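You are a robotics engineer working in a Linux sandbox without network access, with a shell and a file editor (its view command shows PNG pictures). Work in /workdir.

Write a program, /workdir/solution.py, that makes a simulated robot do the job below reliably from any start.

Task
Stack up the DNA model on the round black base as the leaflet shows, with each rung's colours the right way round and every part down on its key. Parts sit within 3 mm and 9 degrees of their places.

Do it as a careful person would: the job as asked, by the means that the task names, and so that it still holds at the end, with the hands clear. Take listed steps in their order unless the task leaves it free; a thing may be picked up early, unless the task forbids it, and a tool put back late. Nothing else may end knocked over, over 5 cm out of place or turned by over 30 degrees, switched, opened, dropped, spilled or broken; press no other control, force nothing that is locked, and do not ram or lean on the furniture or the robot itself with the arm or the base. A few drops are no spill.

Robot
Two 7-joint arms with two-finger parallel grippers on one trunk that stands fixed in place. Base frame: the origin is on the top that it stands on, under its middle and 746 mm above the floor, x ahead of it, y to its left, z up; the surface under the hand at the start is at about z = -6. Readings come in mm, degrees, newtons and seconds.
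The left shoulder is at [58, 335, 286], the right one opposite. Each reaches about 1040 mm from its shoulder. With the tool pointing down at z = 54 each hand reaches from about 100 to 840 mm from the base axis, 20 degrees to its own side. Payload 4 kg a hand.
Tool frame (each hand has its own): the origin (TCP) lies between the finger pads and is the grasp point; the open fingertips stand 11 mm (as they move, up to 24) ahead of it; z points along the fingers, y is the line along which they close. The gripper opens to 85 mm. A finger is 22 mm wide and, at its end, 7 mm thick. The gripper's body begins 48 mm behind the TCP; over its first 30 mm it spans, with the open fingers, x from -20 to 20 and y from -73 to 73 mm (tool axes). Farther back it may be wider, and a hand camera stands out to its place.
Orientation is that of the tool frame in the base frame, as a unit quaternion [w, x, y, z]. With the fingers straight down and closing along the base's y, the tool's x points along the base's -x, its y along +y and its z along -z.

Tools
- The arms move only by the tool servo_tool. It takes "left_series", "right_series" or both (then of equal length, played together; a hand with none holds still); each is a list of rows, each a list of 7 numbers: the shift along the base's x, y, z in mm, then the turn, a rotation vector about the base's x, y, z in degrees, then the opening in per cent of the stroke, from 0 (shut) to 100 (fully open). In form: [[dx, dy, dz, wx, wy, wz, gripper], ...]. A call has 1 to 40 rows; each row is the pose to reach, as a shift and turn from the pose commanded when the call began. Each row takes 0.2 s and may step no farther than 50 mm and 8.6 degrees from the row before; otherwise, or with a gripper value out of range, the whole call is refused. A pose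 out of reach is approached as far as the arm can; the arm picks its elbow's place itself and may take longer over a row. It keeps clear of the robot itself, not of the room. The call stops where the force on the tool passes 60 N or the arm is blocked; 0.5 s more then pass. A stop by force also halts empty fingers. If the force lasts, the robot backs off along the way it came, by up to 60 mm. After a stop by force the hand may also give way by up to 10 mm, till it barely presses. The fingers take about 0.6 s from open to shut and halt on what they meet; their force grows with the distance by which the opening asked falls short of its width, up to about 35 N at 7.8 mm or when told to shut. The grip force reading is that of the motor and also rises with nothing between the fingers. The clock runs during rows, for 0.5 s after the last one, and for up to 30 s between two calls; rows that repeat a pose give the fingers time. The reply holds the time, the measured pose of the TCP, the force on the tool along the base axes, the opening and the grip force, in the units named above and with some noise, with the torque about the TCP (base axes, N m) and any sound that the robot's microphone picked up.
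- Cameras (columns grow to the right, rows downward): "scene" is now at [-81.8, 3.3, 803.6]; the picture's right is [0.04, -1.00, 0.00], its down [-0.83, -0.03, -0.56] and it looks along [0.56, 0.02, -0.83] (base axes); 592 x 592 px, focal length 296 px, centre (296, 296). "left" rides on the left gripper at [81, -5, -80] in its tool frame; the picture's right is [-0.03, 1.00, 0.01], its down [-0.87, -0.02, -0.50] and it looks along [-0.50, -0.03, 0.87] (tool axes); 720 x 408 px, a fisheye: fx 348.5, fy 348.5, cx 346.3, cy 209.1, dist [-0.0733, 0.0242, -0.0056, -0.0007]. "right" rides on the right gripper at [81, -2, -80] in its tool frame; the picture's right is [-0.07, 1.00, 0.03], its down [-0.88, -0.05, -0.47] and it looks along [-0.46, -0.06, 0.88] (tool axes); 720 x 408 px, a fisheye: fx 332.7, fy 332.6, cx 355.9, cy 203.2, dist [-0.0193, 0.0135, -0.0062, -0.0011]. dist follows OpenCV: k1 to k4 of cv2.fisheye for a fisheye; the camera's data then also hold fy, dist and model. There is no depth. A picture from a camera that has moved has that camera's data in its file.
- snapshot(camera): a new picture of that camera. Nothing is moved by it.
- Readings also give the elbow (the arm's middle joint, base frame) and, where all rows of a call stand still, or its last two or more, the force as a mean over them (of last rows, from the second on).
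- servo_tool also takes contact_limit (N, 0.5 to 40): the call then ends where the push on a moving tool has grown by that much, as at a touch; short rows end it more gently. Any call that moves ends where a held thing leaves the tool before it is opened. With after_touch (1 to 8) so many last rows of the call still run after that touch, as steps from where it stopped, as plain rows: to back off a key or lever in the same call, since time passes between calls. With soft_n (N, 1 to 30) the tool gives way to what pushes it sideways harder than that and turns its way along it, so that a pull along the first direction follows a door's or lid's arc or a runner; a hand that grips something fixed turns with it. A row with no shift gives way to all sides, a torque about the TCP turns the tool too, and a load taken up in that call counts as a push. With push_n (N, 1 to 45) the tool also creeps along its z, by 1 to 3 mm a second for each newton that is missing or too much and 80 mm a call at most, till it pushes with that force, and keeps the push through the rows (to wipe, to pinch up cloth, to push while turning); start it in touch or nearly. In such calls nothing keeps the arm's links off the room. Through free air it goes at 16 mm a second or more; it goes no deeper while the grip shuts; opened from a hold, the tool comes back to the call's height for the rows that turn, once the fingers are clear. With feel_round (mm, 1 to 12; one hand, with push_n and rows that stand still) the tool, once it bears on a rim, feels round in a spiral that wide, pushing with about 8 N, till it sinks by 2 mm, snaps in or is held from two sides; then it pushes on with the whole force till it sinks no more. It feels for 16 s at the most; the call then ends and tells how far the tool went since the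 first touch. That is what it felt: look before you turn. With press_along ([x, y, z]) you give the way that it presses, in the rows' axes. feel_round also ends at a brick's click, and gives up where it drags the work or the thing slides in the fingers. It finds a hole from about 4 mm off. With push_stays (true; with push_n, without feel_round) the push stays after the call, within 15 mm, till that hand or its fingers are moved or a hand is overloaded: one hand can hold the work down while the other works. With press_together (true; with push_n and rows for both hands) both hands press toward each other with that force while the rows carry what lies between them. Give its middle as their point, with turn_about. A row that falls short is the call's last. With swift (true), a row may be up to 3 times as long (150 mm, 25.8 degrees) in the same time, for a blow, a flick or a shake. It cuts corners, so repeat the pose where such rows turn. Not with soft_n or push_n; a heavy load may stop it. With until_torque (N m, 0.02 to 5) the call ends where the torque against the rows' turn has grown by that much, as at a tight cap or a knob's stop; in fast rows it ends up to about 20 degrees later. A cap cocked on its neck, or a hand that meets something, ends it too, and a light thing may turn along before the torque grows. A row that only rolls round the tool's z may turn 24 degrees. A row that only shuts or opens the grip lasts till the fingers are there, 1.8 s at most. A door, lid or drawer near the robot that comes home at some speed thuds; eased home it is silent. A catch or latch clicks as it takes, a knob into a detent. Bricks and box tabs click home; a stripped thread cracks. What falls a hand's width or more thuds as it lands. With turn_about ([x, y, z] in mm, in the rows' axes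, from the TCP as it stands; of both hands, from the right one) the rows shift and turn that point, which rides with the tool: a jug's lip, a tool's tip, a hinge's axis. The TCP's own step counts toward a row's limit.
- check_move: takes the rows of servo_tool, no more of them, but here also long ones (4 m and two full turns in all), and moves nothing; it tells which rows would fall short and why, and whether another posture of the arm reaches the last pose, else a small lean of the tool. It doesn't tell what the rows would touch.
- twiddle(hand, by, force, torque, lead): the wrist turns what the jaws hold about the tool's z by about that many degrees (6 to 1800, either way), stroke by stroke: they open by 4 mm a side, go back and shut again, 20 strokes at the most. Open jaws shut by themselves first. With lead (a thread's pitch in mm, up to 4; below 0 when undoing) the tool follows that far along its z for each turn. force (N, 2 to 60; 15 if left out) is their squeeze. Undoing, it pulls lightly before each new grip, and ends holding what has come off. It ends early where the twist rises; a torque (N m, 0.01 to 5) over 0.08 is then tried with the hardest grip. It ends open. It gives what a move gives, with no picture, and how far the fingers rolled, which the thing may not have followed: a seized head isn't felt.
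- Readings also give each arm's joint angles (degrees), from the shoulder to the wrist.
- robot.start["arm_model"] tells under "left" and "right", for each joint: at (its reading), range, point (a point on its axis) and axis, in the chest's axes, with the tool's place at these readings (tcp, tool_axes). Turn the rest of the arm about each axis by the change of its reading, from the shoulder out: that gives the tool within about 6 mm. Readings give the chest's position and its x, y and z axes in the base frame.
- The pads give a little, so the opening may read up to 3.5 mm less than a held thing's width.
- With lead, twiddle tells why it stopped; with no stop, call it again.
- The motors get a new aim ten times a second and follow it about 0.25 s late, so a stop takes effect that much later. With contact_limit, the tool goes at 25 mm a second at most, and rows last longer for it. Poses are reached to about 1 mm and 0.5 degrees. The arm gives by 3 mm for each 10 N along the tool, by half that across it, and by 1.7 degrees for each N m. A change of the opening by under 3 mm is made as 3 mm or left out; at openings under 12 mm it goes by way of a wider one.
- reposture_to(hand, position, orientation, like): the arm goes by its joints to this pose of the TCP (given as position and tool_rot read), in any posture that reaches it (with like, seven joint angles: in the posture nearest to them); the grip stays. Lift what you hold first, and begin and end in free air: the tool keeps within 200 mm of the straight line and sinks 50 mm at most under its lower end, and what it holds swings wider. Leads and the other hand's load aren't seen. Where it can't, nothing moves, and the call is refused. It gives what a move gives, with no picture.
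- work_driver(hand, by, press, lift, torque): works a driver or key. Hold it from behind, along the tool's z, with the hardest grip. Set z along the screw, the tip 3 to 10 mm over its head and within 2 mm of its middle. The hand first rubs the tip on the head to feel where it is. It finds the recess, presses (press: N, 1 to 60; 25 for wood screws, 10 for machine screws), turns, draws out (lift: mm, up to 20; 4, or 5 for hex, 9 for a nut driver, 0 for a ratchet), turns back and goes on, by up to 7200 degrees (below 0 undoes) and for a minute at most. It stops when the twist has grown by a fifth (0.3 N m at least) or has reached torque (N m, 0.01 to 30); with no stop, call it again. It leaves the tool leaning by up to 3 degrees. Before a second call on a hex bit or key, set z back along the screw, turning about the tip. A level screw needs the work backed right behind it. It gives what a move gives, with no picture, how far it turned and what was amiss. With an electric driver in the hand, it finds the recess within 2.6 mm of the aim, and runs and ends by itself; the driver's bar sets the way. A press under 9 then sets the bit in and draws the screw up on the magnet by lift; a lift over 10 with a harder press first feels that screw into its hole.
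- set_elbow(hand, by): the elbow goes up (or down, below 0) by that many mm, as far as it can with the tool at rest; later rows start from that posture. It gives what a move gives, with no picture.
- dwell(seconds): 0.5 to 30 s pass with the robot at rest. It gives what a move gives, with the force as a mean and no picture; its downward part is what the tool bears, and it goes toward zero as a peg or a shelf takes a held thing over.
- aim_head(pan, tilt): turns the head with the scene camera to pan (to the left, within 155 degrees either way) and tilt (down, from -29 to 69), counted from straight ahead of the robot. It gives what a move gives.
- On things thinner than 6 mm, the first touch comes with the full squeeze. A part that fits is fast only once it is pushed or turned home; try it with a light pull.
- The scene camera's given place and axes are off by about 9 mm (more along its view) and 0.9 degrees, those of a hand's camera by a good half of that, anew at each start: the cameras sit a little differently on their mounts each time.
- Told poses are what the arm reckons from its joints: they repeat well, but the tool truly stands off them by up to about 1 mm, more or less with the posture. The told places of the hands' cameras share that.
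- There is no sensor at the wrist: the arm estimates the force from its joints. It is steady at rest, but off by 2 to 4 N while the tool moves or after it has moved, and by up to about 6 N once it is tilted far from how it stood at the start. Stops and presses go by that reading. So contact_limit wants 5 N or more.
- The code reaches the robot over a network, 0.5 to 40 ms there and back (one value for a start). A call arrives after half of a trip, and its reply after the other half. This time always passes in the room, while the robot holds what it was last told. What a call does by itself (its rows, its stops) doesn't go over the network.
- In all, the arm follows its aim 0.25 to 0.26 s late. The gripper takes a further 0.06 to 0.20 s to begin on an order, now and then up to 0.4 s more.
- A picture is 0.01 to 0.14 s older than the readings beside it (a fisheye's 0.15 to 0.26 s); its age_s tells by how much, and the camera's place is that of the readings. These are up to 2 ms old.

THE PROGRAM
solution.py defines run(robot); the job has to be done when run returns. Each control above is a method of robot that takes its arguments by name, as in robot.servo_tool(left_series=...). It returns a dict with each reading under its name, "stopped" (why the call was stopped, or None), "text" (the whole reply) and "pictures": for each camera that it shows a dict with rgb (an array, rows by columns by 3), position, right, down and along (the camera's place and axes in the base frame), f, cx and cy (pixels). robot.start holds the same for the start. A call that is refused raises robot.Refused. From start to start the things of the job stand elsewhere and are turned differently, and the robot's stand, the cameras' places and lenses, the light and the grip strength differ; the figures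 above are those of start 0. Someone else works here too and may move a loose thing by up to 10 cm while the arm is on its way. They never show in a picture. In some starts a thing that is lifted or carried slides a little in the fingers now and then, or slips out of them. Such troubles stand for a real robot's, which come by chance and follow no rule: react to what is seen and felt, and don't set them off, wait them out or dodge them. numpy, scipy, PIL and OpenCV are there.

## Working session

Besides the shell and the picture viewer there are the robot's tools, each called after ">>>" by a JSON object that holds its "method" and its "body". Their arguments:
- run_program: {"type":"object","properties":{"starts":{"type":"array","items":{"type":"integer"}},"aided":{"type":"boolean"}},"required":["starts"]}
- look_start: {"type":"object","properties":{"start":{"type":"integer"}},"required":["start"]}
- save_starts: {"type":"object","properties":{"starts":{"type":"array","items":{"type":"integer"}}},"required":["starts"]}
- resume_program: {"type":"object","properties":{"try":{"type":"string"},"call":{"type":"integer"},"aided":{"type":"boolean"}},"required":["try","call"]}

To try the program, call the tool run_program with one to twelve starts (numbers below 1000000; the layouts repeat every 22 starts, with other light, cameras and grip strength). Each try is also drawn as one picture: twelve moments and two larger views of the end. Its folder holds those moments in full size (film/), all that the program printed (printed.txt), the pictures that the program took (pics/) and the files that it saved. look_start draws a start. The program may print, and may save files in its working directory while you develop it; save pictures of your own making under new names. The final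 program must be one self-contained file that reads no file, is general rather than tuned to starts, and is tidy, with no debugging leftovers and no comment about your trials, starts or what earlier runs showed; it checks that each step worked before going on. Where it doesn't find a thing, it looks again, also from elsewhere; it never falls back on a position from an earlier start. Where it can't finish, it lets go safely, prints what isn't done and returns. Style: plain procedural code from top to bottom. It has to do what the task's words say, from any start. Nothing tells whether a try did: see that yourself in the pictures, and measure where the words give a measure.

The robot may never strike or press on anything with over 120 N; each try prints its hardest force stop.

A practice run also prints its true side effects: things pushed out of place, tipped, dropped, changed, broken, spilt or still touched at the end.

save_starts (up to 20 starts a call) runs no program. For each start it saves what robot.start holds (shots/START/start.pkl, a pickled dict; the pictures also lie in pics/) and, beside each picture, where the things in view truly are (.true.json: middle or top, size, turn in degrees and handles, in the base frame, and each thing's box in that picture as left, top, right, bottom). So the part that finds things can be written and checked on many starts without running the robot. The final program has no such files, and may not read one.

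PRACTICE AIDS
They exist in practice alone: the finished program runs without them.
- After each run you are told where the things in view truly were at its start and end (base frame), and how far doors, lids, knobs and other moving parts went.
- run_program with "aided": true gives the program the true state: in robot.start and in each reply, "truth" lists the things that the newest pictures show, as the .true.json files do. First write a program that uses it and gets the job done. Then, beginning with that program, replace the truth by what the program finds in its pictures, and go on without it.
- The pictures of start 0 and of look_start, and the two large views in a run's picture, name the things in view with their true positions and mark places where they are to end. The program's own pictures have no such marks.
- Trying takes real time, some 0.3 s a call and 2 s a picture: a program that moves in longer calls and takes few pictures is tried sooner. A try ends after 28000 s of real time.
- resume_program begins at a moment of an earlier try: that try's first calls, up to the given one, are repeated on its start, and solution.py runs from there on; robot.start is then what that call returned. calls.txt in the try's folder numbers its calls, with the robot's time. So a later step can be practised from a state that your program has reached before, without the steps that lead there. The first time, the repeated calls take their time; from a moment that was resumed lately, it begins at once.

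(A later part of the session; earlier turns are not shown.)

```bash
cd /workdir && wc -l src/* && cat src/a_head.py src/b_geom.py
```

```text
   66 src/a_head.py
  191 src/b_geom.py
  327 src/c_vision.py
  222 src/d_motion.py
  235 src/e_survey.py
  193 src/f_plan.py
  247 src/g_task.py
 1481 total
"""Stacks the DNA model on its base in the order that the leaflet shows.

The head camera finds the base and the leaflet. Each hand then calibrates its camera on the base,
one hand reads the leaflet, and both survey the parts. Every part is measured close up, taken by
its hub, measured again in the fingers and lowered onto the key by touch; its seat is checked by
depth and by sight before the next one is fetched. Units are mm, degrees and newtons.
"""
from itertools import product

import cv2
import numpy as np
from scipy.optimize import least_squares
from scipy.spatial.transform import Rotation

HANDS = ("left", "right")
UP = np.array([0.0, 0.0, 1.0])

# The kit at nominal size; its true scale is measured on the base.
BASE_RADIUS, BASE_RIM, BASE_TOP, POST_TOP = 65.0, 15.2, 18.6, 29.8
LABEL = ((-35.1, -47.1), (35.1, -47.1), (35.1, -32.9), (-35.1, -32.9))
HUB_RADIUS, HUB_HEIGHT = 12.5, 10.0
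KEY_LENGTH, KEY_WIDTH, KEY_HEIGHT = 18.0, 7.0, 6.2
RUNG_REACH, RUNG_HEIGHT = 58.5, 21.0
TWIST = 36.0
BOARD_HEIGHT = 8.0

# Hue, its spread and the least saturation of each colour.
COLOURS = {"red": (355, 16, 0.4), "green": (125, 38, 0.28), "blue": (217, 20, 0.42),
           "yellow": (50, 13, 0.42), "purple": (268, 24, 0.25), "wood": (32, 15, 0.2)}
PARTNER = {"red": "green", "green": "red", "yellow": "blue", "blue": "yellow"}
# A rung is named after the colour of the arm along its x axis.
RUNGS = ("green", "blue")

# The leaflet's print, measured from the middle of its foot: the pictured bases (middle, half
# axes, darkness), and in each step the new rung's two arms, the one that leads the helix first.
SHEET_WIDTH, SHEET_HEIGHT, SHEET_SLOPE, SHEET_DEPTH = 420.0, 298.0, 60.0, 195.0
SHEET_DISCS = ((-151.5, 215.5, 36.6, 30.0, 1.0), (-51.3, 213.6, 34.9, 28.7, 0.5), (49.4, 208.2, 28.2, 22.8, 0.5),
               (150.4, 204.8, 23.9, 19.1, 0.5), (-151.5, 115.9, 22.0, 17.9, 0.5), (-50.9, 115.6, 21.8, 17.8, 0.5),
               (49.9, 116.2, 22.6, 18.3, 0.5), (150.9, 113.5, 19.3, 15.6, 0.5), (-153.8, 25.5, 17.1, 14.4, 0.5),
               (-26.0, 29.8, 23.4, 18.6, 1.0), (125.7, 44.8, 34.4, 34.1, 0.8))
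SHEET_ARMS = (((-36.3, 231.1), (-66.8, 240.1)), ((62.3, 233.7), (36.6, 228.9)), ((158.6, 236.4), (143.6, 223.1)),
              ((-151.0, 151.2), (-152.5, 132.7)), ((-57.9, 153.4), (-44.7, 139.4)), ((39.4, 154.7), (59.7, 148.7)),
              ((141.7, 145.4), (159.5, 148.9)), ((-159.1, 54.6), (-148.1, 64.3)))

# The arms, and a hand as balls in its tool frame (x, y, z, radius), the fingertips first.
SHOULDER = {"left": np.array([58.0, 335.0, 286.0]), "right": np.array([58.0, -335.0, 286.0])}
WRIST_TO_TCP, NEAREST_WRIST, FARTHEST_WRIST = 310.0, 251.0, 712.0
HAND_BALLS = np.array([(0, 24, 10, 14), (0, -24, 10, 14), (0, 32, -18, 20), (0, -32, -18, 20),
                       (0, 42, -42, 23), (0, -42, -42, 23), (0, 44, -68, 25), (0, -44, -68, 25),
                       (0, 0, -100, 46), (0, 0, -160, 48), (0, 0, -230, 48), (0, 0, -310, 55),
                       (90, 0, -95, 32), (58, 25, -160, 30), (58, -25, -160, 30), (-58, 0, -135, 32)], float)
# A finger as boxes (least and greatest corner), measured from the inner edge of its tip.
FINGER_BOXES = (((-11, 0, -12), (11, 8, 0)), ((-11.5, 0, -37), (11.5, 14, -8)), ((-19, 0, -72), (19, 42, -37)))
STROKE, FINGER_ROOM = 85.0, 4.5
# The robot's mast and the arms' feet (x, y, radius), and how far aside of the work a hand may go.
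PILLARS = np.array([(35.0, 0.0, 55.0), (60.0, 330.0, 52.0), (60.0, -330.0, 52.0)])
ALCOVE_HALF_WIDTH = 520.0
# The part of the table that is searched: least and greatest x and y.
TABLE_AREA = ((70.0, -560.0), (640.0, 660.0))
# How far each coordinate may be off in the fit of a part that is known to lie flat.
LYING_FLAT = (3, 3, 0.02, 0.02, 0.02, 10)
# Where to try for the key (toward the camera, to its side) with how much twist, and the twist's course.
SEARCH = ((0, 0, 4), (-1.2, 0, 5), (1.2, 0, 5), (0, 1.2, 7), (0, -1.2, 7))
WIGGLE = (0, 0.35, 0.7, 1, 0.6, 0.2, -0.2, -0.6, -1, -0.6, -0.2, 0.3, 0)
# How far a seated part may be eased toward its true place.
PLAY = (0.8, 0.8, 0, 0, 0, 2.5)


# ---------------------------------------------------------------- frames and cameras

def turn(axis, degrees):
    """Rotation matrix about the x, y or z axis."""
    c, s = np.cos(np.radians(degrees)), np.sin(np.radians(degrees))
    if axis == "x":
        return np.array([[1, 0, 0], [0, c, -s], [0, s, c]])
    if axis == "y":
        return np.array([[c, 0, s], [0, 1, 0], [-s, 0, c]])
    return np.array([[c, -s, 0], [s, c, 0], [0, 0, 1]])


def frame(position=(0, 0, 0), rotation=None):
    pose = np.eye(4)
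    pose[:3, 3] = position
    if rotation is not None:
        pose[:3, :3] = rotation
    return pose


def inverse(pose):
    return frame(-pose[:3, :3].T @ pose[:3, 3], pose[:3, :3].T)


def apply(pose, points):
    return np.asarray(points, float) @ pose[:3, :3].T + pose[:3, 3]


def shifted(pose, by):
    return frame(pose[:3, 3] + by, pose[:3, :3])


def nudged(pose, change):
    """The pose shifted (mm) and turned (degrees) about its own origin, in the outer axes."""
    spin = cv2.Rodrigues(np.radians(np.asarray(change[3:6], float)))[0]
    return frame(pose[:3, 3] + change[:3], spin @ pose[:3, :3])


def difference(pose, origin):
    """The change that nudges origin to pose."""
    spin = Rotation.from_matrix(pose[:3, :3] @ origin[:3, :3].T).as_rotvec(degrees=True)
    return np.r_[pose[:3, 3] - origin[:3, 3], spin]


def wrap(degrees, period=360.0):
    return (degrees + period / 2) % period - period / 2


def heading(vector):
    return float(np.degrees(np.arctan2(vector[1], vector[0])))


def yaw_of(pose):
    return heading(pose[:3, 0])


def tilt_of(pose):
    return float(np.degrees(np.arccos(np.clip(pose[2, 2], -1, 1))))


def upright(position, yaw):
    return frame(position, turn("z", yaw))


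def levelled(pose, within):
    """The pose set upright, unless it is tilted by more than within."""
    return upright(pose[:3, 3], yaw_of(pose)) if tilt_of(pose) < within else pose


def apart(first, second):
    """The level distance between two poses."""
    return float(np.linalg.norm(first[:2, 3] - second[:2, 3]))


def tool_axes(yaw, lean=0.0):
    """Fingers down, the camera toward yaw, the wrist leaning that way by lean."""
    return turn("z", yaw) @ turn("y", lean) @ np.diag([1.0, -1.0, -1.0])


def camera_frame(picture):
    axes = np.column_stack([picture["right"], picture["down"], picture["along"]])
    return frame(picture["position"], Rotation.from_matrix(axes).as_matrix())


def balanced(rgb):
    """The picture as floats, with the colour cast taken out of its greys."""
    image = rgb.astype(np.float32) / 255
    some = image[::4, ::4].reshape(-1, 3)
    some = some[(some.min(1) > 0.15) & (some.max(1) < 0.97)]
    tint = np.log(some) - np.log(some).mean(1, keepdims=True)
    cast = np.zeros(3)
    for radius in (0.22, 0.18, 0.14, 0.1, 0.08):
        near = np.linalg.norm(tint - cast, axis=1) < radius
        if near.sum() > 200:
            cast = np.median(tint[near], axis=0)
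    return image * np.exp(-cast).astype(np.float32)


def make_view(picture, pose=None, tool=None, opening=None):
    """A picture with its lens, its camera's pose and, for a hand, where the fingers are."""
    return {"image": cv2.GaussianBlur(balanced(picture["rgb"]), (0, 0), 0.7),
            "pose": camera_frame(picture) if pose is None else pose,
            "focal": np.array([picture["f"], picture.get("fy", picture["f"])]),
            "centre": np.array([picture["cx"], picture["cy"]]) - 0.5,
            "dist": picture.get("dist"), "tool": tool, "opening": opening}


def project(view, points):
    """Pixels of points of the base frame; what lies behind the camera lands far outside."""
    local = (np.asarray(points, float) - view["pose"][:3, 3]) @ view["pose"][:3, :3]
    off = np.maximum(np.hypot(local[..., 0], local[..., 1]), 1e-9)
    angle = np.arctan2(off, local[..., 2])
    if view["dist"] is None:
        radius = np.tan(np.minimum(angle, 1.5))
    else:
        k, square = view["dist"], angle ** 2
        radius = angle * (1 + square * (k[0] + square * (k[1] + square * (k[2] + square * k[3]))))
        radius = np.where(angle < 1.2, radius, 10 * angle)
    return view["centre"] + view["focal"] * local[..., :2] * (radius / off)[..., None]


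def sample(image, pixels):
    """The image at an array of pixels with two leading axes."""
    pixels = pixels.astype(np.float32)
    return cv2.remap(image, pixels[..., 0], pixels[..., 1], cv2.INTER_LINEAR,
                     borderMode=cv2.BORDER_REPLICATE)


def crosses_box(eye, points, low, high):
    """Which of the lines from the eye to the points pass through the box."""
    span = points - eye
    span = np.where(np.abs(span) < 1e-9, 1e-9, span)
    first, second = (np.asarray(low) - eye) / span, (np.asarray(high) - eye) / span
    enter, leave = np.minimum(first, second).max(-1), np.maximum(first, second).min(-1)
    return (enter < leave) & (enter < 1) & (leave > 0)


def in_sight(view, points):
    """Which points fall inside the picture and are not behind the camera's own hand."""
    points = np.asarray(points, float)
    pixels = project(view, points)
    size = np.array(view["image"].shape[1::-1])
    seen = ((pixels > 3) & (pixels < size - 4)).all(-1)
    if view["tool"] is None:
        return seen
    seen &= np.linalg.norm((pixels - view["centre"]) / view["focal"], axis=-1) < 0.98
    to_tool = inverse(view["tool"])
    eye, local = apply(to_tool, view["pose"][:3, 3]), apply(to_tool, points)
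    half, tip = view["opening"] / 2, fingertip(view["opening"])
    for side in np.array([[1, 1, 1], [1, -1, 1]]):
        seen &= ~crosses_box(eye * side, local * side, (-12, half - 0.7, -20), (12, half + 14, tip + 1))
        seen &= ~crosses_box(eye * side, local * side, (-19, half - 0.7, -60), (19, half + 36, tip - 37))
    return seen & ~crosses_box(eye, local, (-22, -75, -90), (22, 75, -46))


def fingertip(opening):
    """How far the fingertips stand ahead of the TCP at this opening."""
    return float(np.interp(opening, (0, 25, 41, 60, 85), (24.2, 23.8, 22.4, 19.0, 11.0)))


def hue_sat_val(image):
    return cv2.split(cv2.cvtColor(np.ascontiguousarray(image, np.float32), cv2.COLOR_RGB2HSV))


def colour_masks(image):
    hue, sat, val = hue_sat_val(image)
    return {name: (np.abs(wrap(hue - middle)) < spread) & (sat > least) & (val > 0.12)
            for name, (middle, spread, least) in COLOURS.items()}


def plan_view(view, low, high, height, pitch):
    """The picture laid on a level plane: the image, the point of each pixel, and which are seen."""
    x, y = np.meshgrid(np.arange(low[0], high[0], pitch), np.arange(low[1], high[1], pitch), indexing="ij")
    points = np.dstack([x, y, np.full(x.shape, float(height))])
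    return sample(view["image"], project(view, points)), points, in_sight(view, points)


def blobs(mask, points, least, most):
    """The points of each connected patch whose area (mm2) lies between least and most."""
    cell = np.linalg.norm(points[1, 0] - points[0, 0]) ** 2
    count, labels, stats, _ = cv2.connectedComponentsWithStats(mask.astype(np.uint8))
    return [points[labels == k] for k in range(1, count) if least < stats[k, 4] * cell < most]


def long_axis(points):
    """Direction of a level patch, with its length and width as a rectangle."""
    spread, axes = np.linalg.eigh(np.cov(points[:, :2].T))
    width, length = np.sqrt(12 * np.maximum(spread, 0))
    return np.r_[axes[:, 1], 0], length, width
```

```bash
cd /workdir && cat src/c_vision.py src/d_motion.py
```

```text
# ---------------------------------------------------------------- fitting shapes to edges

def oval_edge(middle, radii, count, first=0.0, last=360.0):
    """Points and tangents along a level ellipse."""
    angle = np.radians(first + (last - first) * (np.arange(count) + 0.5) / count)
    a, b = np.broadcast_to(radii, 2)
    points = np.asarray(middle, float) + np.c_[a * np.cos(angle), b * np.sin(angle), 0 * angle]
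    return np.c_[points, -a * np.sin(angle), b * np.cos(angle), 0 * angle]


def line_edge(start, end, count):
    start, end = np.asarray(start, float), np.asarray(end, float)
    points = start + (end - start) * np.linspace(0.1, 0.9, count)[:, None]
    return np.c_[points, np.tile(end - start, (count, 1))]


def ball_edge(middle, radius, eye):
    toward = (eye - middle) / np.linalg.norm(eye - middle)
    first = np.cross(toward, (1, 0.1, 0))
    first /= np.linalg.norm(first)
    axes = np.array([first, np.cross(toward, first), toward])
    ring = oval_edge((0, 0, 0), radius, 18)
    return np.c_[middle + ring[:, :3] @ axes, ring[:, 3:] @ axes]


def polygon_edge(corners, height, counts):
    return np.vstack([line_edge((*corners[k], height), (*corners[(k + 1) % 4], height), counts[k % 2])
                      for k in range(4)])


def unhidden(edge, eye, boxes, yaw=0.0):
    """The edge without what lies behind these boxes, which stand turned by yaw."""
    axes = turn("z", yaw)
    for low, high in boxes:
        edge = edge[~crosses_box(eye @ axes, edge[:, :3] @ axes, low, high)]
    return edge


def hub_edge(top, key_yaw, eye):
    half = np.array([KEY_LENGTH / 2 + 0.4, KEY_WIDTH / 2 + 0.4, 0])
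    key = (top * UP - half, (top + KEY_HEIGHT) * UP + half)
    return unhidden(oval_edge((0, 0, top), HUB_RADIUS, 48), eye, [key], key_yaw)


def rung_half_edge(eye):
    """The outline of the arm along +x, with its two balls."""
    hub, arm = ((-12, -11, 0), (12, 11, 12)), ((12, -7, 1), (48.5, 7, 9.3))
    ball, rod = ((43, 9, 9.5), (56, 21.5, 21)), ((47, 3, 5), (54, 10, 13))
    sides = []
    for y in (-6.6, 6.6):
        z = 1.8 if eye[1] * np.sign(y) > 6.6 else 9.1
        sides.append(line_edge((13, y, z), (48, y, z), 12))
    purple = ball_edge(np.array([49.5, 15.3, 15.2]), 5.7, eye)
    black = ball_edge(np.array([52.1, 0, 4.6]), 6.1, eye)
    return np.vstack([unhidden(np.vstack(sides), eye, [hub, ball, rod]),
                      unhidden(black[black[:, 0] > 49.5], eye, [hub, arm, ball, rod]),
                      unhidden(purple, eye, [((46, 19, 16), (51, 24.5, 21))])])


def outline(kind, eye):
    """The edges of a thing as seen from the eye, in its own frame: rows of point and tangent."""
    if kind == "leaflet":
        half = SHEET_WIDTH / 2
        edges = [polygon_edge(((-half, 0), (half, 0), (half, SHEET_HEIGHT), (-half, SHEET_HEIGHT)), 0, (24, 24))]
        edges += [oval_edge((x, y, 0), (a, b), 20, 150, 390) for x, y, a, b, _ in SHEET_DISCS]
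    elif kind == "base":
        edges = [oval_edge((0, 0, BASE_RIM), BASE_RADIUS - 0.2, 80), polygon_edge(LABEL, BASE_TOP, (18, 6)),
                 oval_edge((40, 0, BASE_TOP), 5, 20), hub_edge(POST_TOP, 0, eye)]
    elif kind == "spacer":
        edges = [hub_edge(HUB_HEIGHT, 0, eye)]
        away = np.hypot(eye[0], eye[1])
        if away > 3 * HUB_RADIUS:
            front, spread = heading(eye), np.degrees(np.arccos(HUB_RADIUS / away))
            edges.append(oval_edge((0, 0, 0), HUB_RADIUS, 14, front - spread, front + spread))
            for side in (-spread, spread):
                foot = turn("z", front + side)[:, 0] * HUB_RADIUS
                edges.append(line_edge(foot, foot + HUB_HEIGHT * UP, 3))
    else:
        mirror = np.array([-1, -1, 1])
        edges = [hub_edge(HUB_HEIGHT, TWIST, eye), rung_half_edge(eye),
                 rung_half_edge(eye * mirror) * np.tile(mirror, 2)]
    return np.vstack(edges)


def match_edges(kind, view, pose, scale, reach):
    """Looks across each model edge for the picture's edge within reach (pixels).

    Gives the model points, the pixels found, the edge normals and a weight for each.
    """
    edge = outline(kind, apply(inverse(pose), view["pose"][:3, 3]) / scale)
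    local = edge[:, :3] * scale
    points = apply(pose, local)
    pixels = project(view, points)
    along = project(view, points + 0.01 * edge[:, 3:] @ pose[:3, :3].T) - pixels
    along /= np.linalg.norm(along, axis=1, keepdims=True) + 1e-12
    normal = along[:, ::-1] * (1, -1)
    steps = np.arange(-reach - 1, reach + 1.01, 0.5)
    line = pixels[:, None] + normal[:, None] * steps[None, :, None]
    profile = sum(sample(view["image"], line + k * along[:, None]) for k in (-1, 0, 1)) / 3
    slope = np.linalg.norm(profile[:, 2:] - profile[:, :-2], axis=2)
    peak = (slope[:, 1:-1] >= slope[:, 2:]) & (slope[:, 1:-1] > slope[:, :-2])
    steps = steps[2:-2]
    merit = slope[:, 1:-1] * peak * np.exp(-0.5 * (steps / reach) ** 2)
    row, best = np.arange(len(merit)), merit.argmax(1)
    before, at, after = slope[row, best], slope[row, best + 1], slope[row, best + 2]
    offset = steps[best] + peak[row, best] * 0.25 * (before - after) / np.minimum(before - 2 * at + after, -1e-6)
    weight = np.clip(merit[row, best] / 0.04, 0, 1) ** 2
    seen = in_sight(view, points)
    return local[seen], (pixels + normal * offset[:, None])[seen], normal[seen], weight[seen]


def edge_errors(views, matches, pose, grow=1.0):
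    return np.concatenate([((project(view, apply(pose, local * grow)) - found) * normal).sum(1)
                           for view, (local, found, normal, _) in zip(views, matches)])


def fit(kind, views, guess, scale, slack, reaches=(7, 5, 3, 2, 1.5)):
    """Fits a thing's outline to the views; slack tells how far each coordinate may be off the guess.

    Gives the pose and, of the worst view, the share of the outline that lies on an edge.
    """
    pose, firmness = guess, 1 / np.asarray(slack, float) ** 2
    for reach in reaches:
        matches = [match_edges(kind, view, pose, scale, reach) for view in views]
        weight = np.concatenate([match[3] for match in matches])
        if weight.sum() < 6:
            return guess, 0.0
        error = edge_errors(views, matches, pose)
        slopes = np.array([edge_errors(views, matches, nudged(pose, 0.01 * axis)) - error
                           for axis in np.eye(6)]).T / 0.01
        change, trust = np.zeros(6), weight
        for _ in range(6):
            change = -np.linalg.solve(slopes.T @ (slopes * trust[:, None]) + np.diag(firmness),
                                      slopes.T @ (trust * error) + firmness * difference(pose, guess))
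            trust = weight / (1 + ((error + slopes @ change) / (0.45 * reach)) ** 2) ** 2
        pose = nudged(pose, change)
    shares = [np.sum((np.abs(edge_errors([view], [match], pose)) < 1) * np.sqrt(match[3])) / max(len(match[3]), 25)
              for view, match in zip(views, matches)]
    return pose, float(min(shares))


def key_direction(views, pose, scale):
    """The yaw of a spacer's key within the pose's frame, by its long edges, and how clear it is."""
    span = np.arange(-13, 13.01, 0.33)
    along, across = np.meshgrid(np.arange(-7, 7.01, 0.5), span, indexing="ij")
    angles = np.arange(0, 180, 2.0)
    merit = np.zeros(len(angles))
    for view in views:
        eye = apply(inverse(pose), view["pose"][:3, 3]) / scale
        height = HUB_HEIGHT + KEY_HEIGHT / 2
        shade = np.log(view["image"].mean(2) + 0.08)
        for k, angle in enumerate(angles):
            local = np.dstack([along, across, np.full(along.shape, height)]) @ turn("z", angle).T
            on_hub = local + (local - eye) * (height - HUB_HEIGHT) / (eye[2] - height)
            inside = np.clip(HUB_RADIUS - 1 - np.hypot(on_hub[..., 0], on_hub[..., 1]), 0, 1)
            sideways = abs(eye @ turn("z", angle)[:, 1]) / (eye[2] - height)
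            inside *= np.clip(KEY_WIDTH / 2 + sideways * KEY_HEIGHT / 2 + 2 - np.abs(across), 0, 1)
            patch = sample(shade, project(view, apply(pose, local * scale)))
            step = np.gradient(patch - cv2.GaussianBlur(patch, (0, 0), 4), axis=1)
            merit[k] += np.sum(np.sum(np.tanh(step / 0.03) * inside, axis=0) ** 2)
    best = int(merit.argmax())
    off = wrap(angles - angles[best], 180)
    weight = np.maximum(merit - 0.85 * merit[best], 0) * (np.abs(off) < 12)
    return angles[best] + weight @ off / weight.sum(), merit[best] / merit[np.abs(off) > 25].max()


# ---------------------------------------------------------------- finding things

def ring_score(shade, seen, radius, softness):
    """For each pixel, how well a circle of that radius (pixels) round it is brighter inside."""
    slope = np.gradient(cv2.GaussianBlur(shade, (0, 0), 1.0))
    size = np.hypot(*slope) + softness
    span = np.arange(-int(radius) - 4, int(radius) + 5)
    offsets = np.meshgrid(span, span, indexing="ij")
    away = np.hypot(*offsets) + 1e-6
    ring = np.exp(-0.5 * (away - radius) ** 2)
    ring /= ring.sum()
    return -sum(cv2.filter2D((part / size * seen).astype(np.float32), -1, ring * offset / away,
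                             borderType=cv2.BORDER_CONSTANT) for part, offset in zip(slope, offsets))


def find_base(view, low, high, table, scales):
    """The dark disc with its yellow label: its pose, its scale and how clear it is."""
    pitch = 2.0
    image, points, seen = plan_view(view, low, high, table + BASE_RIM, pitch)
    dark = -np.log(image.mean(2) + 0.05)
    scores = np.array([ring_score(dark, seen, BASE_RADIUS * scale / pitch, 0.03) for scale in scales])
    size, row, column = np.unravel_index(scores.argmax(), scores.shape)
    middle, scale = np.r_[points[row, column, :2], table], scales[size]
    label = np.array([(x, y, BASE_TOP) for x in np.linspace(-33, 33, 15) for y in (-45, -40, -35)]) * scale
    yaws = np.arange(0, 360, 1.5)
    spots = np.array([apply(upright(middle, yaw), label) for yaw in yaws])
    colour = sample(view["image"], project(view, spots))
    yellow = (colour[..., :2].min(-1) - 0.75 * colour[..., 2]).mean(1)
    return upright(middle, yaws[yellow.argmax()]), scale, float(scores.max())


def sheet_pose(position, yaw):
    return frame(position, turn("z", yaw) @ turn("x", SHEET_SLOPE))


def find_leaflet(view, table, middle, spread, yaws):
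    """The pose of the leaflet's face, by its pattern of dark discs on white, and how well it matches."""
    spots, shades = [], []
    for x, y, a, b, darkness in SHEET_DISCS:
        for dx, dy in ((-0.6, 0), (0.6, -0.2), (0.2, -0.65)):
            spots.append((x + dx * a, y + dy * b, 0))
            shades.append(-darkness)
        spots += [(x - a - 9, y, 0), (x + a + 9, y, 0), (x - a - 4, y - b + 4, 0), (x + a + 4, y - b + 4, 0)]
        shades += [0, 0, 0, 0]
    shades = np.array(shades) - np.mean(shades)
    shades /= np.linalg.norm(shades)
    grey = view["image"].mean(2)
    best, match = sheet_pose((*middle[:2], table), yaws[0]), -1.0
    for pitch in (spread / 25, spread / 125):
        span = np.arange(-spread, spread + 0.1, pitch)
        places = np.array([(middle[0] + x, middle[1] + y, table) for x in span for y in span])
        for yaw in yaws:
            seen = sample(grey, project(view, places[:, None] + apply(sheet_pose((0, 0, 0), yaw), spots)))
            seen -= seen.mean(1, keepdims=True)
            scores = seen @ shades / (np.linalg.norm(seen, axis=1) + 0.1)
            if scores.max() > match:
                best, match = sheet_pose(places[scores.argmax()], yaw), float(scores.max())
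        middle, spread, yaws = best[:3, 3], 2 * pitch, yaw_of(best) + np.arange(-4, 4.1, 1.0)
    return best, match


def read_step(view, sheet, step):
    """The colour that leads in one step of the leaflet, and how clearly it does."""
    spots = apply(sheet, [[(x + dx, y + dy, 0) for dx in (-1, 0, 1) for dy in (-1, 0, 1)]
                          for x, y in SHEET_ARMS[step]])
    if not in_sight(view, spots).all():
        return None, 0.0
    lead, other = np.log(sample(view["image"], project(view, spots)).mean(1) + 0.03)
    tint = lead - other - np.mean(lead - other)
    red, yellow = tint @ (0.77, -0.62, -0.15), tint @ (0.58, 0.21, -0.79)
    clarity = abs(abs(red) - abs(yellow)) / (np.linalg.norm(tint) + 0.15)
    if abs(red) > abs(yellow):
        return ("red" if red > 0 else "green"), clarity
    return ("yellow" if yellow > 0 else "blue"), clarity


def share_of(mask, points, places):
    """The share of these places at which the mask of a plan view is set."""
    pitch = points[1, 0, 0] - points[0, 0, 0]
    index = np.rint((np.asarray(places)[:, :2] - points[0, 0, :2]) / pitch).astype(int)
    inside = ((index >= 0) & (index < mask.shape)).all(1)
    return mask[index[inside, 0], index[inside, 1]].sum() / len(index)


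def spot_rungs(image, points, seen, scale):
    """Rungs in a plan view, as (kind, middle, yaw): a coloured bar, a white hub, the partner's bar."""
    masks = {name: mask & seen for name, mask in colour_masks(image).items()}
    pale = (hue_sat_val(image)[1] < 0.27) & seen
    hub = oval_edge((0, 0, 0), 6 * scale, 12)[:, :3]
    arm = np.array([(x, y, 0) for x in range(18, 44, 3) for y in (-4, 0, 4)]) * scale
    found = []
    for colour in ("blue", "red", "green"):
        solid = cv2.morphologyEx(masks[colour].astype(np.uint8), cv2.MORPH_CLOSE, np.ones((5, 5), np.uint8))
        solid = cv2.morphologyEx(solid, cv2.MORPH_OPEN, np.ones((3, 3), np.uint8))
        partners = points[masks[PARTNER[colour]]]
        for patch in blobs(solid, points, 200, 1100):
            axis, length, width = long_axis(patch)
            if not (22 < length < 56 and 7 < width < 28):
                continue
            near = patch.mean(0)
            for way in (axis, -axis):
                pose = upright(near + 30 * scale * way, heading(way))
                if (share_of(pale, points, apply(pose, hub)) < 0.7
                        or share_of(masks[PARTNER[colour]], points, apply(pose, arm)) < 0.3):
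                    continue
                local = np.abs(apply(inverse(pose), partners) / scale - (30, 0, 0))
                far = partners[(local[:, 0] < 20) & (local[:, 1] < 12)].mean(0)
                kind = colour if colour in RUNGS else PARTNER[colour]
                middle = (near + far) / 2
                if all(np.linalg.norm(middle - other[1]) > 12 for other in found):
                    found.append((kind, middle, heading(near - far) + (0 if kind == colour else 180)))
    return found


def spot_discs(image, points, seen, scale):
    """The middles of white discs of a hub's size in a plan view, leaving out those that bear arms."""
    pitch = points[1, 0, 0] - points[0, 0, 0]
    score = ring_score(np.log(image.min(2) + 0.1), seen, HUB_RADIUS * scale / pitch, 0.012 * pitch)
    peaks = (score == cv2.dilate(score, np.ones((13, 13), np.uint8))) & (score > 0.42) & seen
    masks = colour_masks(image)
    coloured = masks["red"] | masks["green"] | masks["blue"]
    pale = hue_sat_val(image)[1] < 0.27
    inner, outer = (oval_edge((0, 0, 0), radius * scale, 36)[:, :3] for radius in (7, 17))
    return [middle for middle in points[peaks]
            if share_of(pale, points, middle + inner) > 0.7 and share_of(coloured, points, middle + outer) < 0.08]


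def measure(kind, views, guess, scale, slack=(8, 8, 5, 8, 8, 10)):
    """Fits a part that may also lie tilted or higher than guessed. Gives its pose and share."""
    best = fit(kind, views, guess, scale, slack)
    top = shifted(np.eye(4), HUB_HEIGHT * scale * UP)
    tilt = 24 if kind == "spacer" else 10
    for way in range(0, 360, 60):
        if best[1] < 0.8:
            lean = np.r_[0, 0, 0, tilt * turn("z", way)[:, 0]]
            start = nudged(upright((guess @ top)[:3, 3], yaw_of(guess)), lean) @ inverse(top)
            best = max(best, fit(kind, views, start, scale, slack, (5, 3, 2, 1.5)), key=lambda found: found[1])
    return best


def with_key(kind, views, pose, scale):
    """The pose, for a spacer turned onto its key."""
    if kind != "spacer":
        return pose
    return pose @ upright((0, 0, 0), wrap(key_direction(views, pose, scale)[0], 180))


def spot_parts(view, low, high, foot, scale):
    """The parts that a view shows within an area at about this height, each roughly fitted."""
    image, points, seen = plan_view(view, low, high, foot + HUB_HEIGHT * scale, 1.25)
    spots = spot_rungs(image, points, seen, scale)
    spots += [("spacer", middle, 0.0) for middle in spot_discs(image, points, seen, scale)
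              if all(np.linalg.norm(middle - rung[1]) > 18 for rung in spots)]
    parts = []
    for kind, middle, yaw in spots:
        pose, share = fit(kind, [view], upright((*middle[:2], foot), yaw), scale, (8, 8, 1, 8, 8, 10), (5, 3, 2))
        if share > 0.62:
            parts.append({"kind": kind, "pose": pose, "share": share})
    return parts


# ---------------------------------------------------------------- moving the arms

def tool_pose(job, hand):
    w, x, y, z = job["reading"][hand + "_tool_rot"]
    return frame(job["reading"][hand + "_position"], Rotation.from_quat([x, y, z, w]).as_matrix())


def grip_width(job, hand):
    return job["reading"][hand + "_grip_width"]


def look(job, hand):
    """A new view from a hand's camera."""
    tool = tool_pose(job, hand)
    picture = job["robot"].snapshot(camera=hand)["pictures"][hand]
    return make_view(picture, tool @ job["mount"][hand], tool, grip_width(job, hand))


def wrist_offset(hand, tool):
    return tool[:3, 3] - WRIST_TO_TCP * tool[:3, 2] - SHOULDER[hand]


def split_turn(hand, tool):
    """The tool's turn as a lean from straight down (a rotation vector), the heading of the arm,
    and the roll of the wrist, which is zero with the camera on the side away from the shoulder."""
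    axis = np.array([tool[1, 2], -tool[0, 2], 0.0])
    size = np.linalg.norm(axis)
    lean = axis / max(size, 1e-9) * np.arctan2(size, -tool[2, 2])
    outward = heading(wrist_offset(hand, tool))
    return lean, outward, wrap(heading(cv2.Rodrigues(-lean)[0] @ tool[:3, 0]) - outward)


def part_balls(kind, pose, scale):
    """A part as balls: rows of x, y, z, radius."""
    balls = [(0, 0, 8, 13)]
    if kind != "spacer":
        for side in (-1, 1):
            balls += [(side * x, 0, 5, 7.5) for x in (18, 26, 34, 43, 52)] + [(side * 49, side * 17, 15, 8)]
    balls = np.array(balls, float) * scale
    return np.c_[apply(pose, balls[:, :3]), balls[:, 3]]


def hand_balls(job, tool, load=None):
    balls = HAND_BALLS
    if load is not None:
        balls = np.vstack([balls, part_balls(load["kind"], load["pose"], job["scale"])])
    return np.c_[apply(tool, balls[:, :3]), balls[:, 3]]


def stack_height(job, level):
    """The highest point of the model with so many parts on it."""
    return job["table"] + (POST_TOP + HUB_HEIGHT * level + (11 if level % 2 else KEY_HEIGHT)) * job["scale"]


def rise_needed(job, balls, margin, level=None):
    """For each ball, how far it must rise to be clear of the model and of the leaflet."""
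    radius, scale = balls[:, 3] + margin, job["scale"]
    rise = np.full(len(balls), -np.inf)
    away = np.linalg.norm(balls[:, :2] - job["middle"], axis=1)
    for reach, top in ((BASE_RADIUS * scale, job["table"] + BASE_TOP * scale),
                       (RUNG_REACH * scale, stack_height(job, job["level"] if level is None else level))):
        room = radius ** 2 - np.maximum(away - reach, 0) ** 2
        rise = np.where(room > 0, np.maximum(rise, top + np.sqrt(np.abs(room)) - balls[:, 2]), rise)
    local = apply(inverse(upright(job["sheet"][:3, 3], yaw_of(job["sheet"]))), balls[:, :3])
    slope = np.radians(SHEET_SLOPE)
    over = (np.abs(local[:, 0]) < SHEET_WIDTH / 2 + radius) & (local[:, 1] < SHEET_DEPTH + radius)
    face = np.minimum(local[:, 1] * np.tan(slope) + radius / np.cos(slope), SHEET_HEIGHT * np.sin(slope) + 5 + radius)
    return np.where(over, np.maximum(rise, face - local[:, 2]), rise)


def raised(job, hand, tool, load=None):
    """The pose, raised till the hand and its load are well clear and the elbow can fold to it."""
    balls = hand_balls(job, tool, load)
    clutter = job["table"] + BOARD_HEIGHT + RUNG_HEIGHT * job["scale"] + 8
    wrist = wrist_offset(hand, tool)
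    room = (NEAREST_WRIST + 6) ** 2 - wrist[:2] @ wrist[:2]
    rise = max(0, rise_needed(job, balls, 12).max(), (clutter + balls[:, 3] - balls[:, 2]).max(),
               np.sqrt(room) - wrist[2] if room > 0 else 0)
    return shifted(tool, rise * UP)


def route(job, hand, start, goal, load=None):
    """Poses from start to goal that pass over everything and roll the wrist the way it can go."""
    lean0, outward0, roll0 = split_turn(hand, start)
    lean1, outward1, roll1 = split_turn(hand, goal)
    yaw0, yaw1 = outward0 + roll0, outward1 + roll1
    count = int(max(np.linalg.norm(goal[:3, 3] - start[:3, 3]) / 30,
                    np.hypot(yaw1 - yaw0, np.degrees(np.linalg.norm(lean1 - lean0))) / 7)) + 1
    poses = []
    for share in np.linspace(0, 1, count + 1):
        axes = cv2.Rodrigues(lean0 + share * (lean1 - lean0))[0] @ tool_axes(yaw0 + share * (yaw1 - yaw0))
        poses.append(raised(job, hand, frame(start[:3, 3] + share * (goal[:3, 3] - start[:3, 3]), axes), load))
    plain = np.linspace(start[2, 3], goal[2, 3], count + 1)
    heights = np.array([pose[2, 3] for pose in poses])
    lifted = np.pad(np.where(heights > plain + 0.01, heights, -np.inf), 1, constant_values=-np.inf)
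    heights = np.max([heights, lifted[:-2], lifted[2:]], axis=0)
    heights = np.minimum(np.maximum.accumulate(heights), np.maximum.accumulate(heights[::-1])[::-1])
    return [shifted(pose, (height - pose[2, 3]) * UP) for pose, height in zip(poses, heights)] + [goal]


def steps_through(start, poses, step):
    """The poses, with more between them so that none is over step mm or 8 degrees from the last."""
    fine = []
    for pose in poses:
        change = difference(pose, start)
        count = int(np.ceil(max(np.linalg.norm(change[:3]) / step, np.linalg.norm(change[3:]) / 8) - 1e-6))
        fine += [nudged(start, change * k / count) for k in range(1, count + 1)]
        start = pose
    return fine or [start]


def rows_to(job, hand, poses):
    grip = float(np.clip(100 * job["opening"][hand] / STROKE, 0, 100))
    return [[*map(float, difference(pose, job["aim"][hand])), grip] for pose in poses]


def play(job, hand, poses, **options):
    """One servo call through the poses. Tells whether the hand got to the last one unhindered."""
    job["reading"] = job["robot"].servo_tool(**{hand + "_series": rows_to(job, hand, poses)}, **options)
    tool = tool_pose(job, hand)
    miss = difference(tool, poses[-1])
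    arrived = not job["reading"]["stopped"] and np.linalg.norm(miss[:3]) < 4 and np.linalg.norm(miss[3:]) < 2
    job["aim"][hand] = nudged(poses[-1], 0.3 * miss) if arrived else tool
    if not arrived and not options: print("   !", hand, miss.round(1), job["reading"]["stopped"], job["reading"][hand + "_joint angles"])  #DBG
    return arrived


def raise_elbow(job, hand):
    """Brings an elbow that has swung sideways back up, away from the walls."""
    wrist = wrist_offset(hand, tool_pose(job, hand))
    axis = wrist / np.linalg.norm(wrist)
    elbow = np.array(job["reading"][hand + "_elbow"]) - SHOULDER[hand]
    pivot = axis * (elbow @ axis)
    highest = pivot[2] + np.linalg.norm(elbow - pivot) * np.hypot(axis[0], axis[1])
    outward = elbow[1] * np.sign(SHOULDER[hand][1])
    if highest - elbow[2] > (8 if outward > 60 else 70):
        job["reading"] = job["robot"].set_elbow(hand=hand, by=float(highest - elbow[2]))
        print("   elbow", hand, elbow.round(), round(highest), "->", job["reading"][hand + "_elbow"], job["reading"][hand + "_joint angles"])  #DBG


def follow(job, hand, poses, step=45.0):
    """Moves through the poses in short calls, minding the elbow, and settles. Tells whether it arrived."""
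    fine = steps_through(job["aim"][hand], poses, step)
    for first in range(0, len(fine), 12):
        rest = [] if fine[first + 12:] else fine[-1:] * 2
        if not play(job, hand, fine[first:first + 12] + rest):
            return False
        if step > 20:
            raise_elbow(job, hand)
    return True


def travel(job, hand, goal):
    """Takes the hand, with what it holds, to the goal while the other one is parked."""
    for other in HANDS:
        if other != hand:
            park(job, other)
    job["parked"].discard(hand)
    for _ in range(3):
        if follow(job, hand, route(job, hand, job["aim"][hand], goal, job["load"])):
            return True
        if job["load"] is not None and not still_holding(job, hand):
            return False
        raise_elbow(job, hand)
    return False


def can_follow(job, hand, stations, load=None):
    """Asks the robot whether the hand could travel through these poses."""
    poses, last = [], job["aim"][hand]
    for station in stations:
        poses += route(job, hand, last, station, load)[-2::-5][::-1] + [station]
        last = station
    reply = job["robot"].check_move(**{hand + "_series": rows_to(job, hand, poses[:40])})
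    if "fall short" in reply["text"]: print("   check", len(poses), reply["text"][:170])  #DBG
    return "fall short" not in reply["text"]


def set_opening(job, hand, opening):
    job["opening"][hand] = opening
    play(job, hand, [job["aim"][hand]] * 2)


def still_holding(job, hand):
    return grip_width(job, hand) > 2.5


def park(job, hand):
    """Lifts an arm out of the other one's way, with its elbow up and its wrist in mid range."""
    if hand in job["parked"]:
        return
    goal = frame(SHOULDER[hand] + (500, 0, 280), tool_axes(0, -25))
    follow(job, hand, route(job, hand, job["aim"][hand], goal))
    joints = np.array(job["reading"][hand + "_joint angles"])
    if np.abs(joints[[0, 2, 4, 6]]).max() > 60 or np.abs(difference(job["aim"][hand], goal)).max() > 10:
        goal = shifted(goal, -30 * UP)
        x, y, z, w = Rotation.from_matrix(goal[:3, :3]).as_quat()
        job["reading"] = job["robot"].reposture_to(hand=hand, position=goal[:3, 3].tolist(), like=[0, 10, 0, 55, 0, 90, 0],
                                                   orientation=[float(part) for part in (w, x, y, z)])
        job["aim"][hand] = tool_pose(job, hand)
        print("   reposture", hand, joints, job["reading"][hand + "_joint angles"], job["reading"]["stopped"])  #DBG
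    job["parked"].add(hand)


def feel_toward(job, hand, goal, step, limit):
    """Goes slowly toward the goal till the push has grown by limit. Tells whether it touched."""
    start = job["aim"][hand]
    way = goal[:3, 3] - start[:3, 3]
    play(job, hand, steps_through(start, [goal], max(step, np.linalg.norm(way) / 39)), contact_limit=limit)
    if not job["reading"]["stopped"]:
        return False
    share = (tool_pose(job, hand)[:3, 3] - start[:3, 3]) @ way / (way @ way)
    job["aim"][hand] = shifted(start, share * way)
    return True


def viewpoint(job, hand, target, distance, yaw, lean):
    """The tool's pose for the camera to look at the target from that far."""
    axes = tool_axes(yaw, lean)
    return raised(job, hand, frame(target - axes @ apply(job["mount"][hand], (0, 0, distance)), axes))
```

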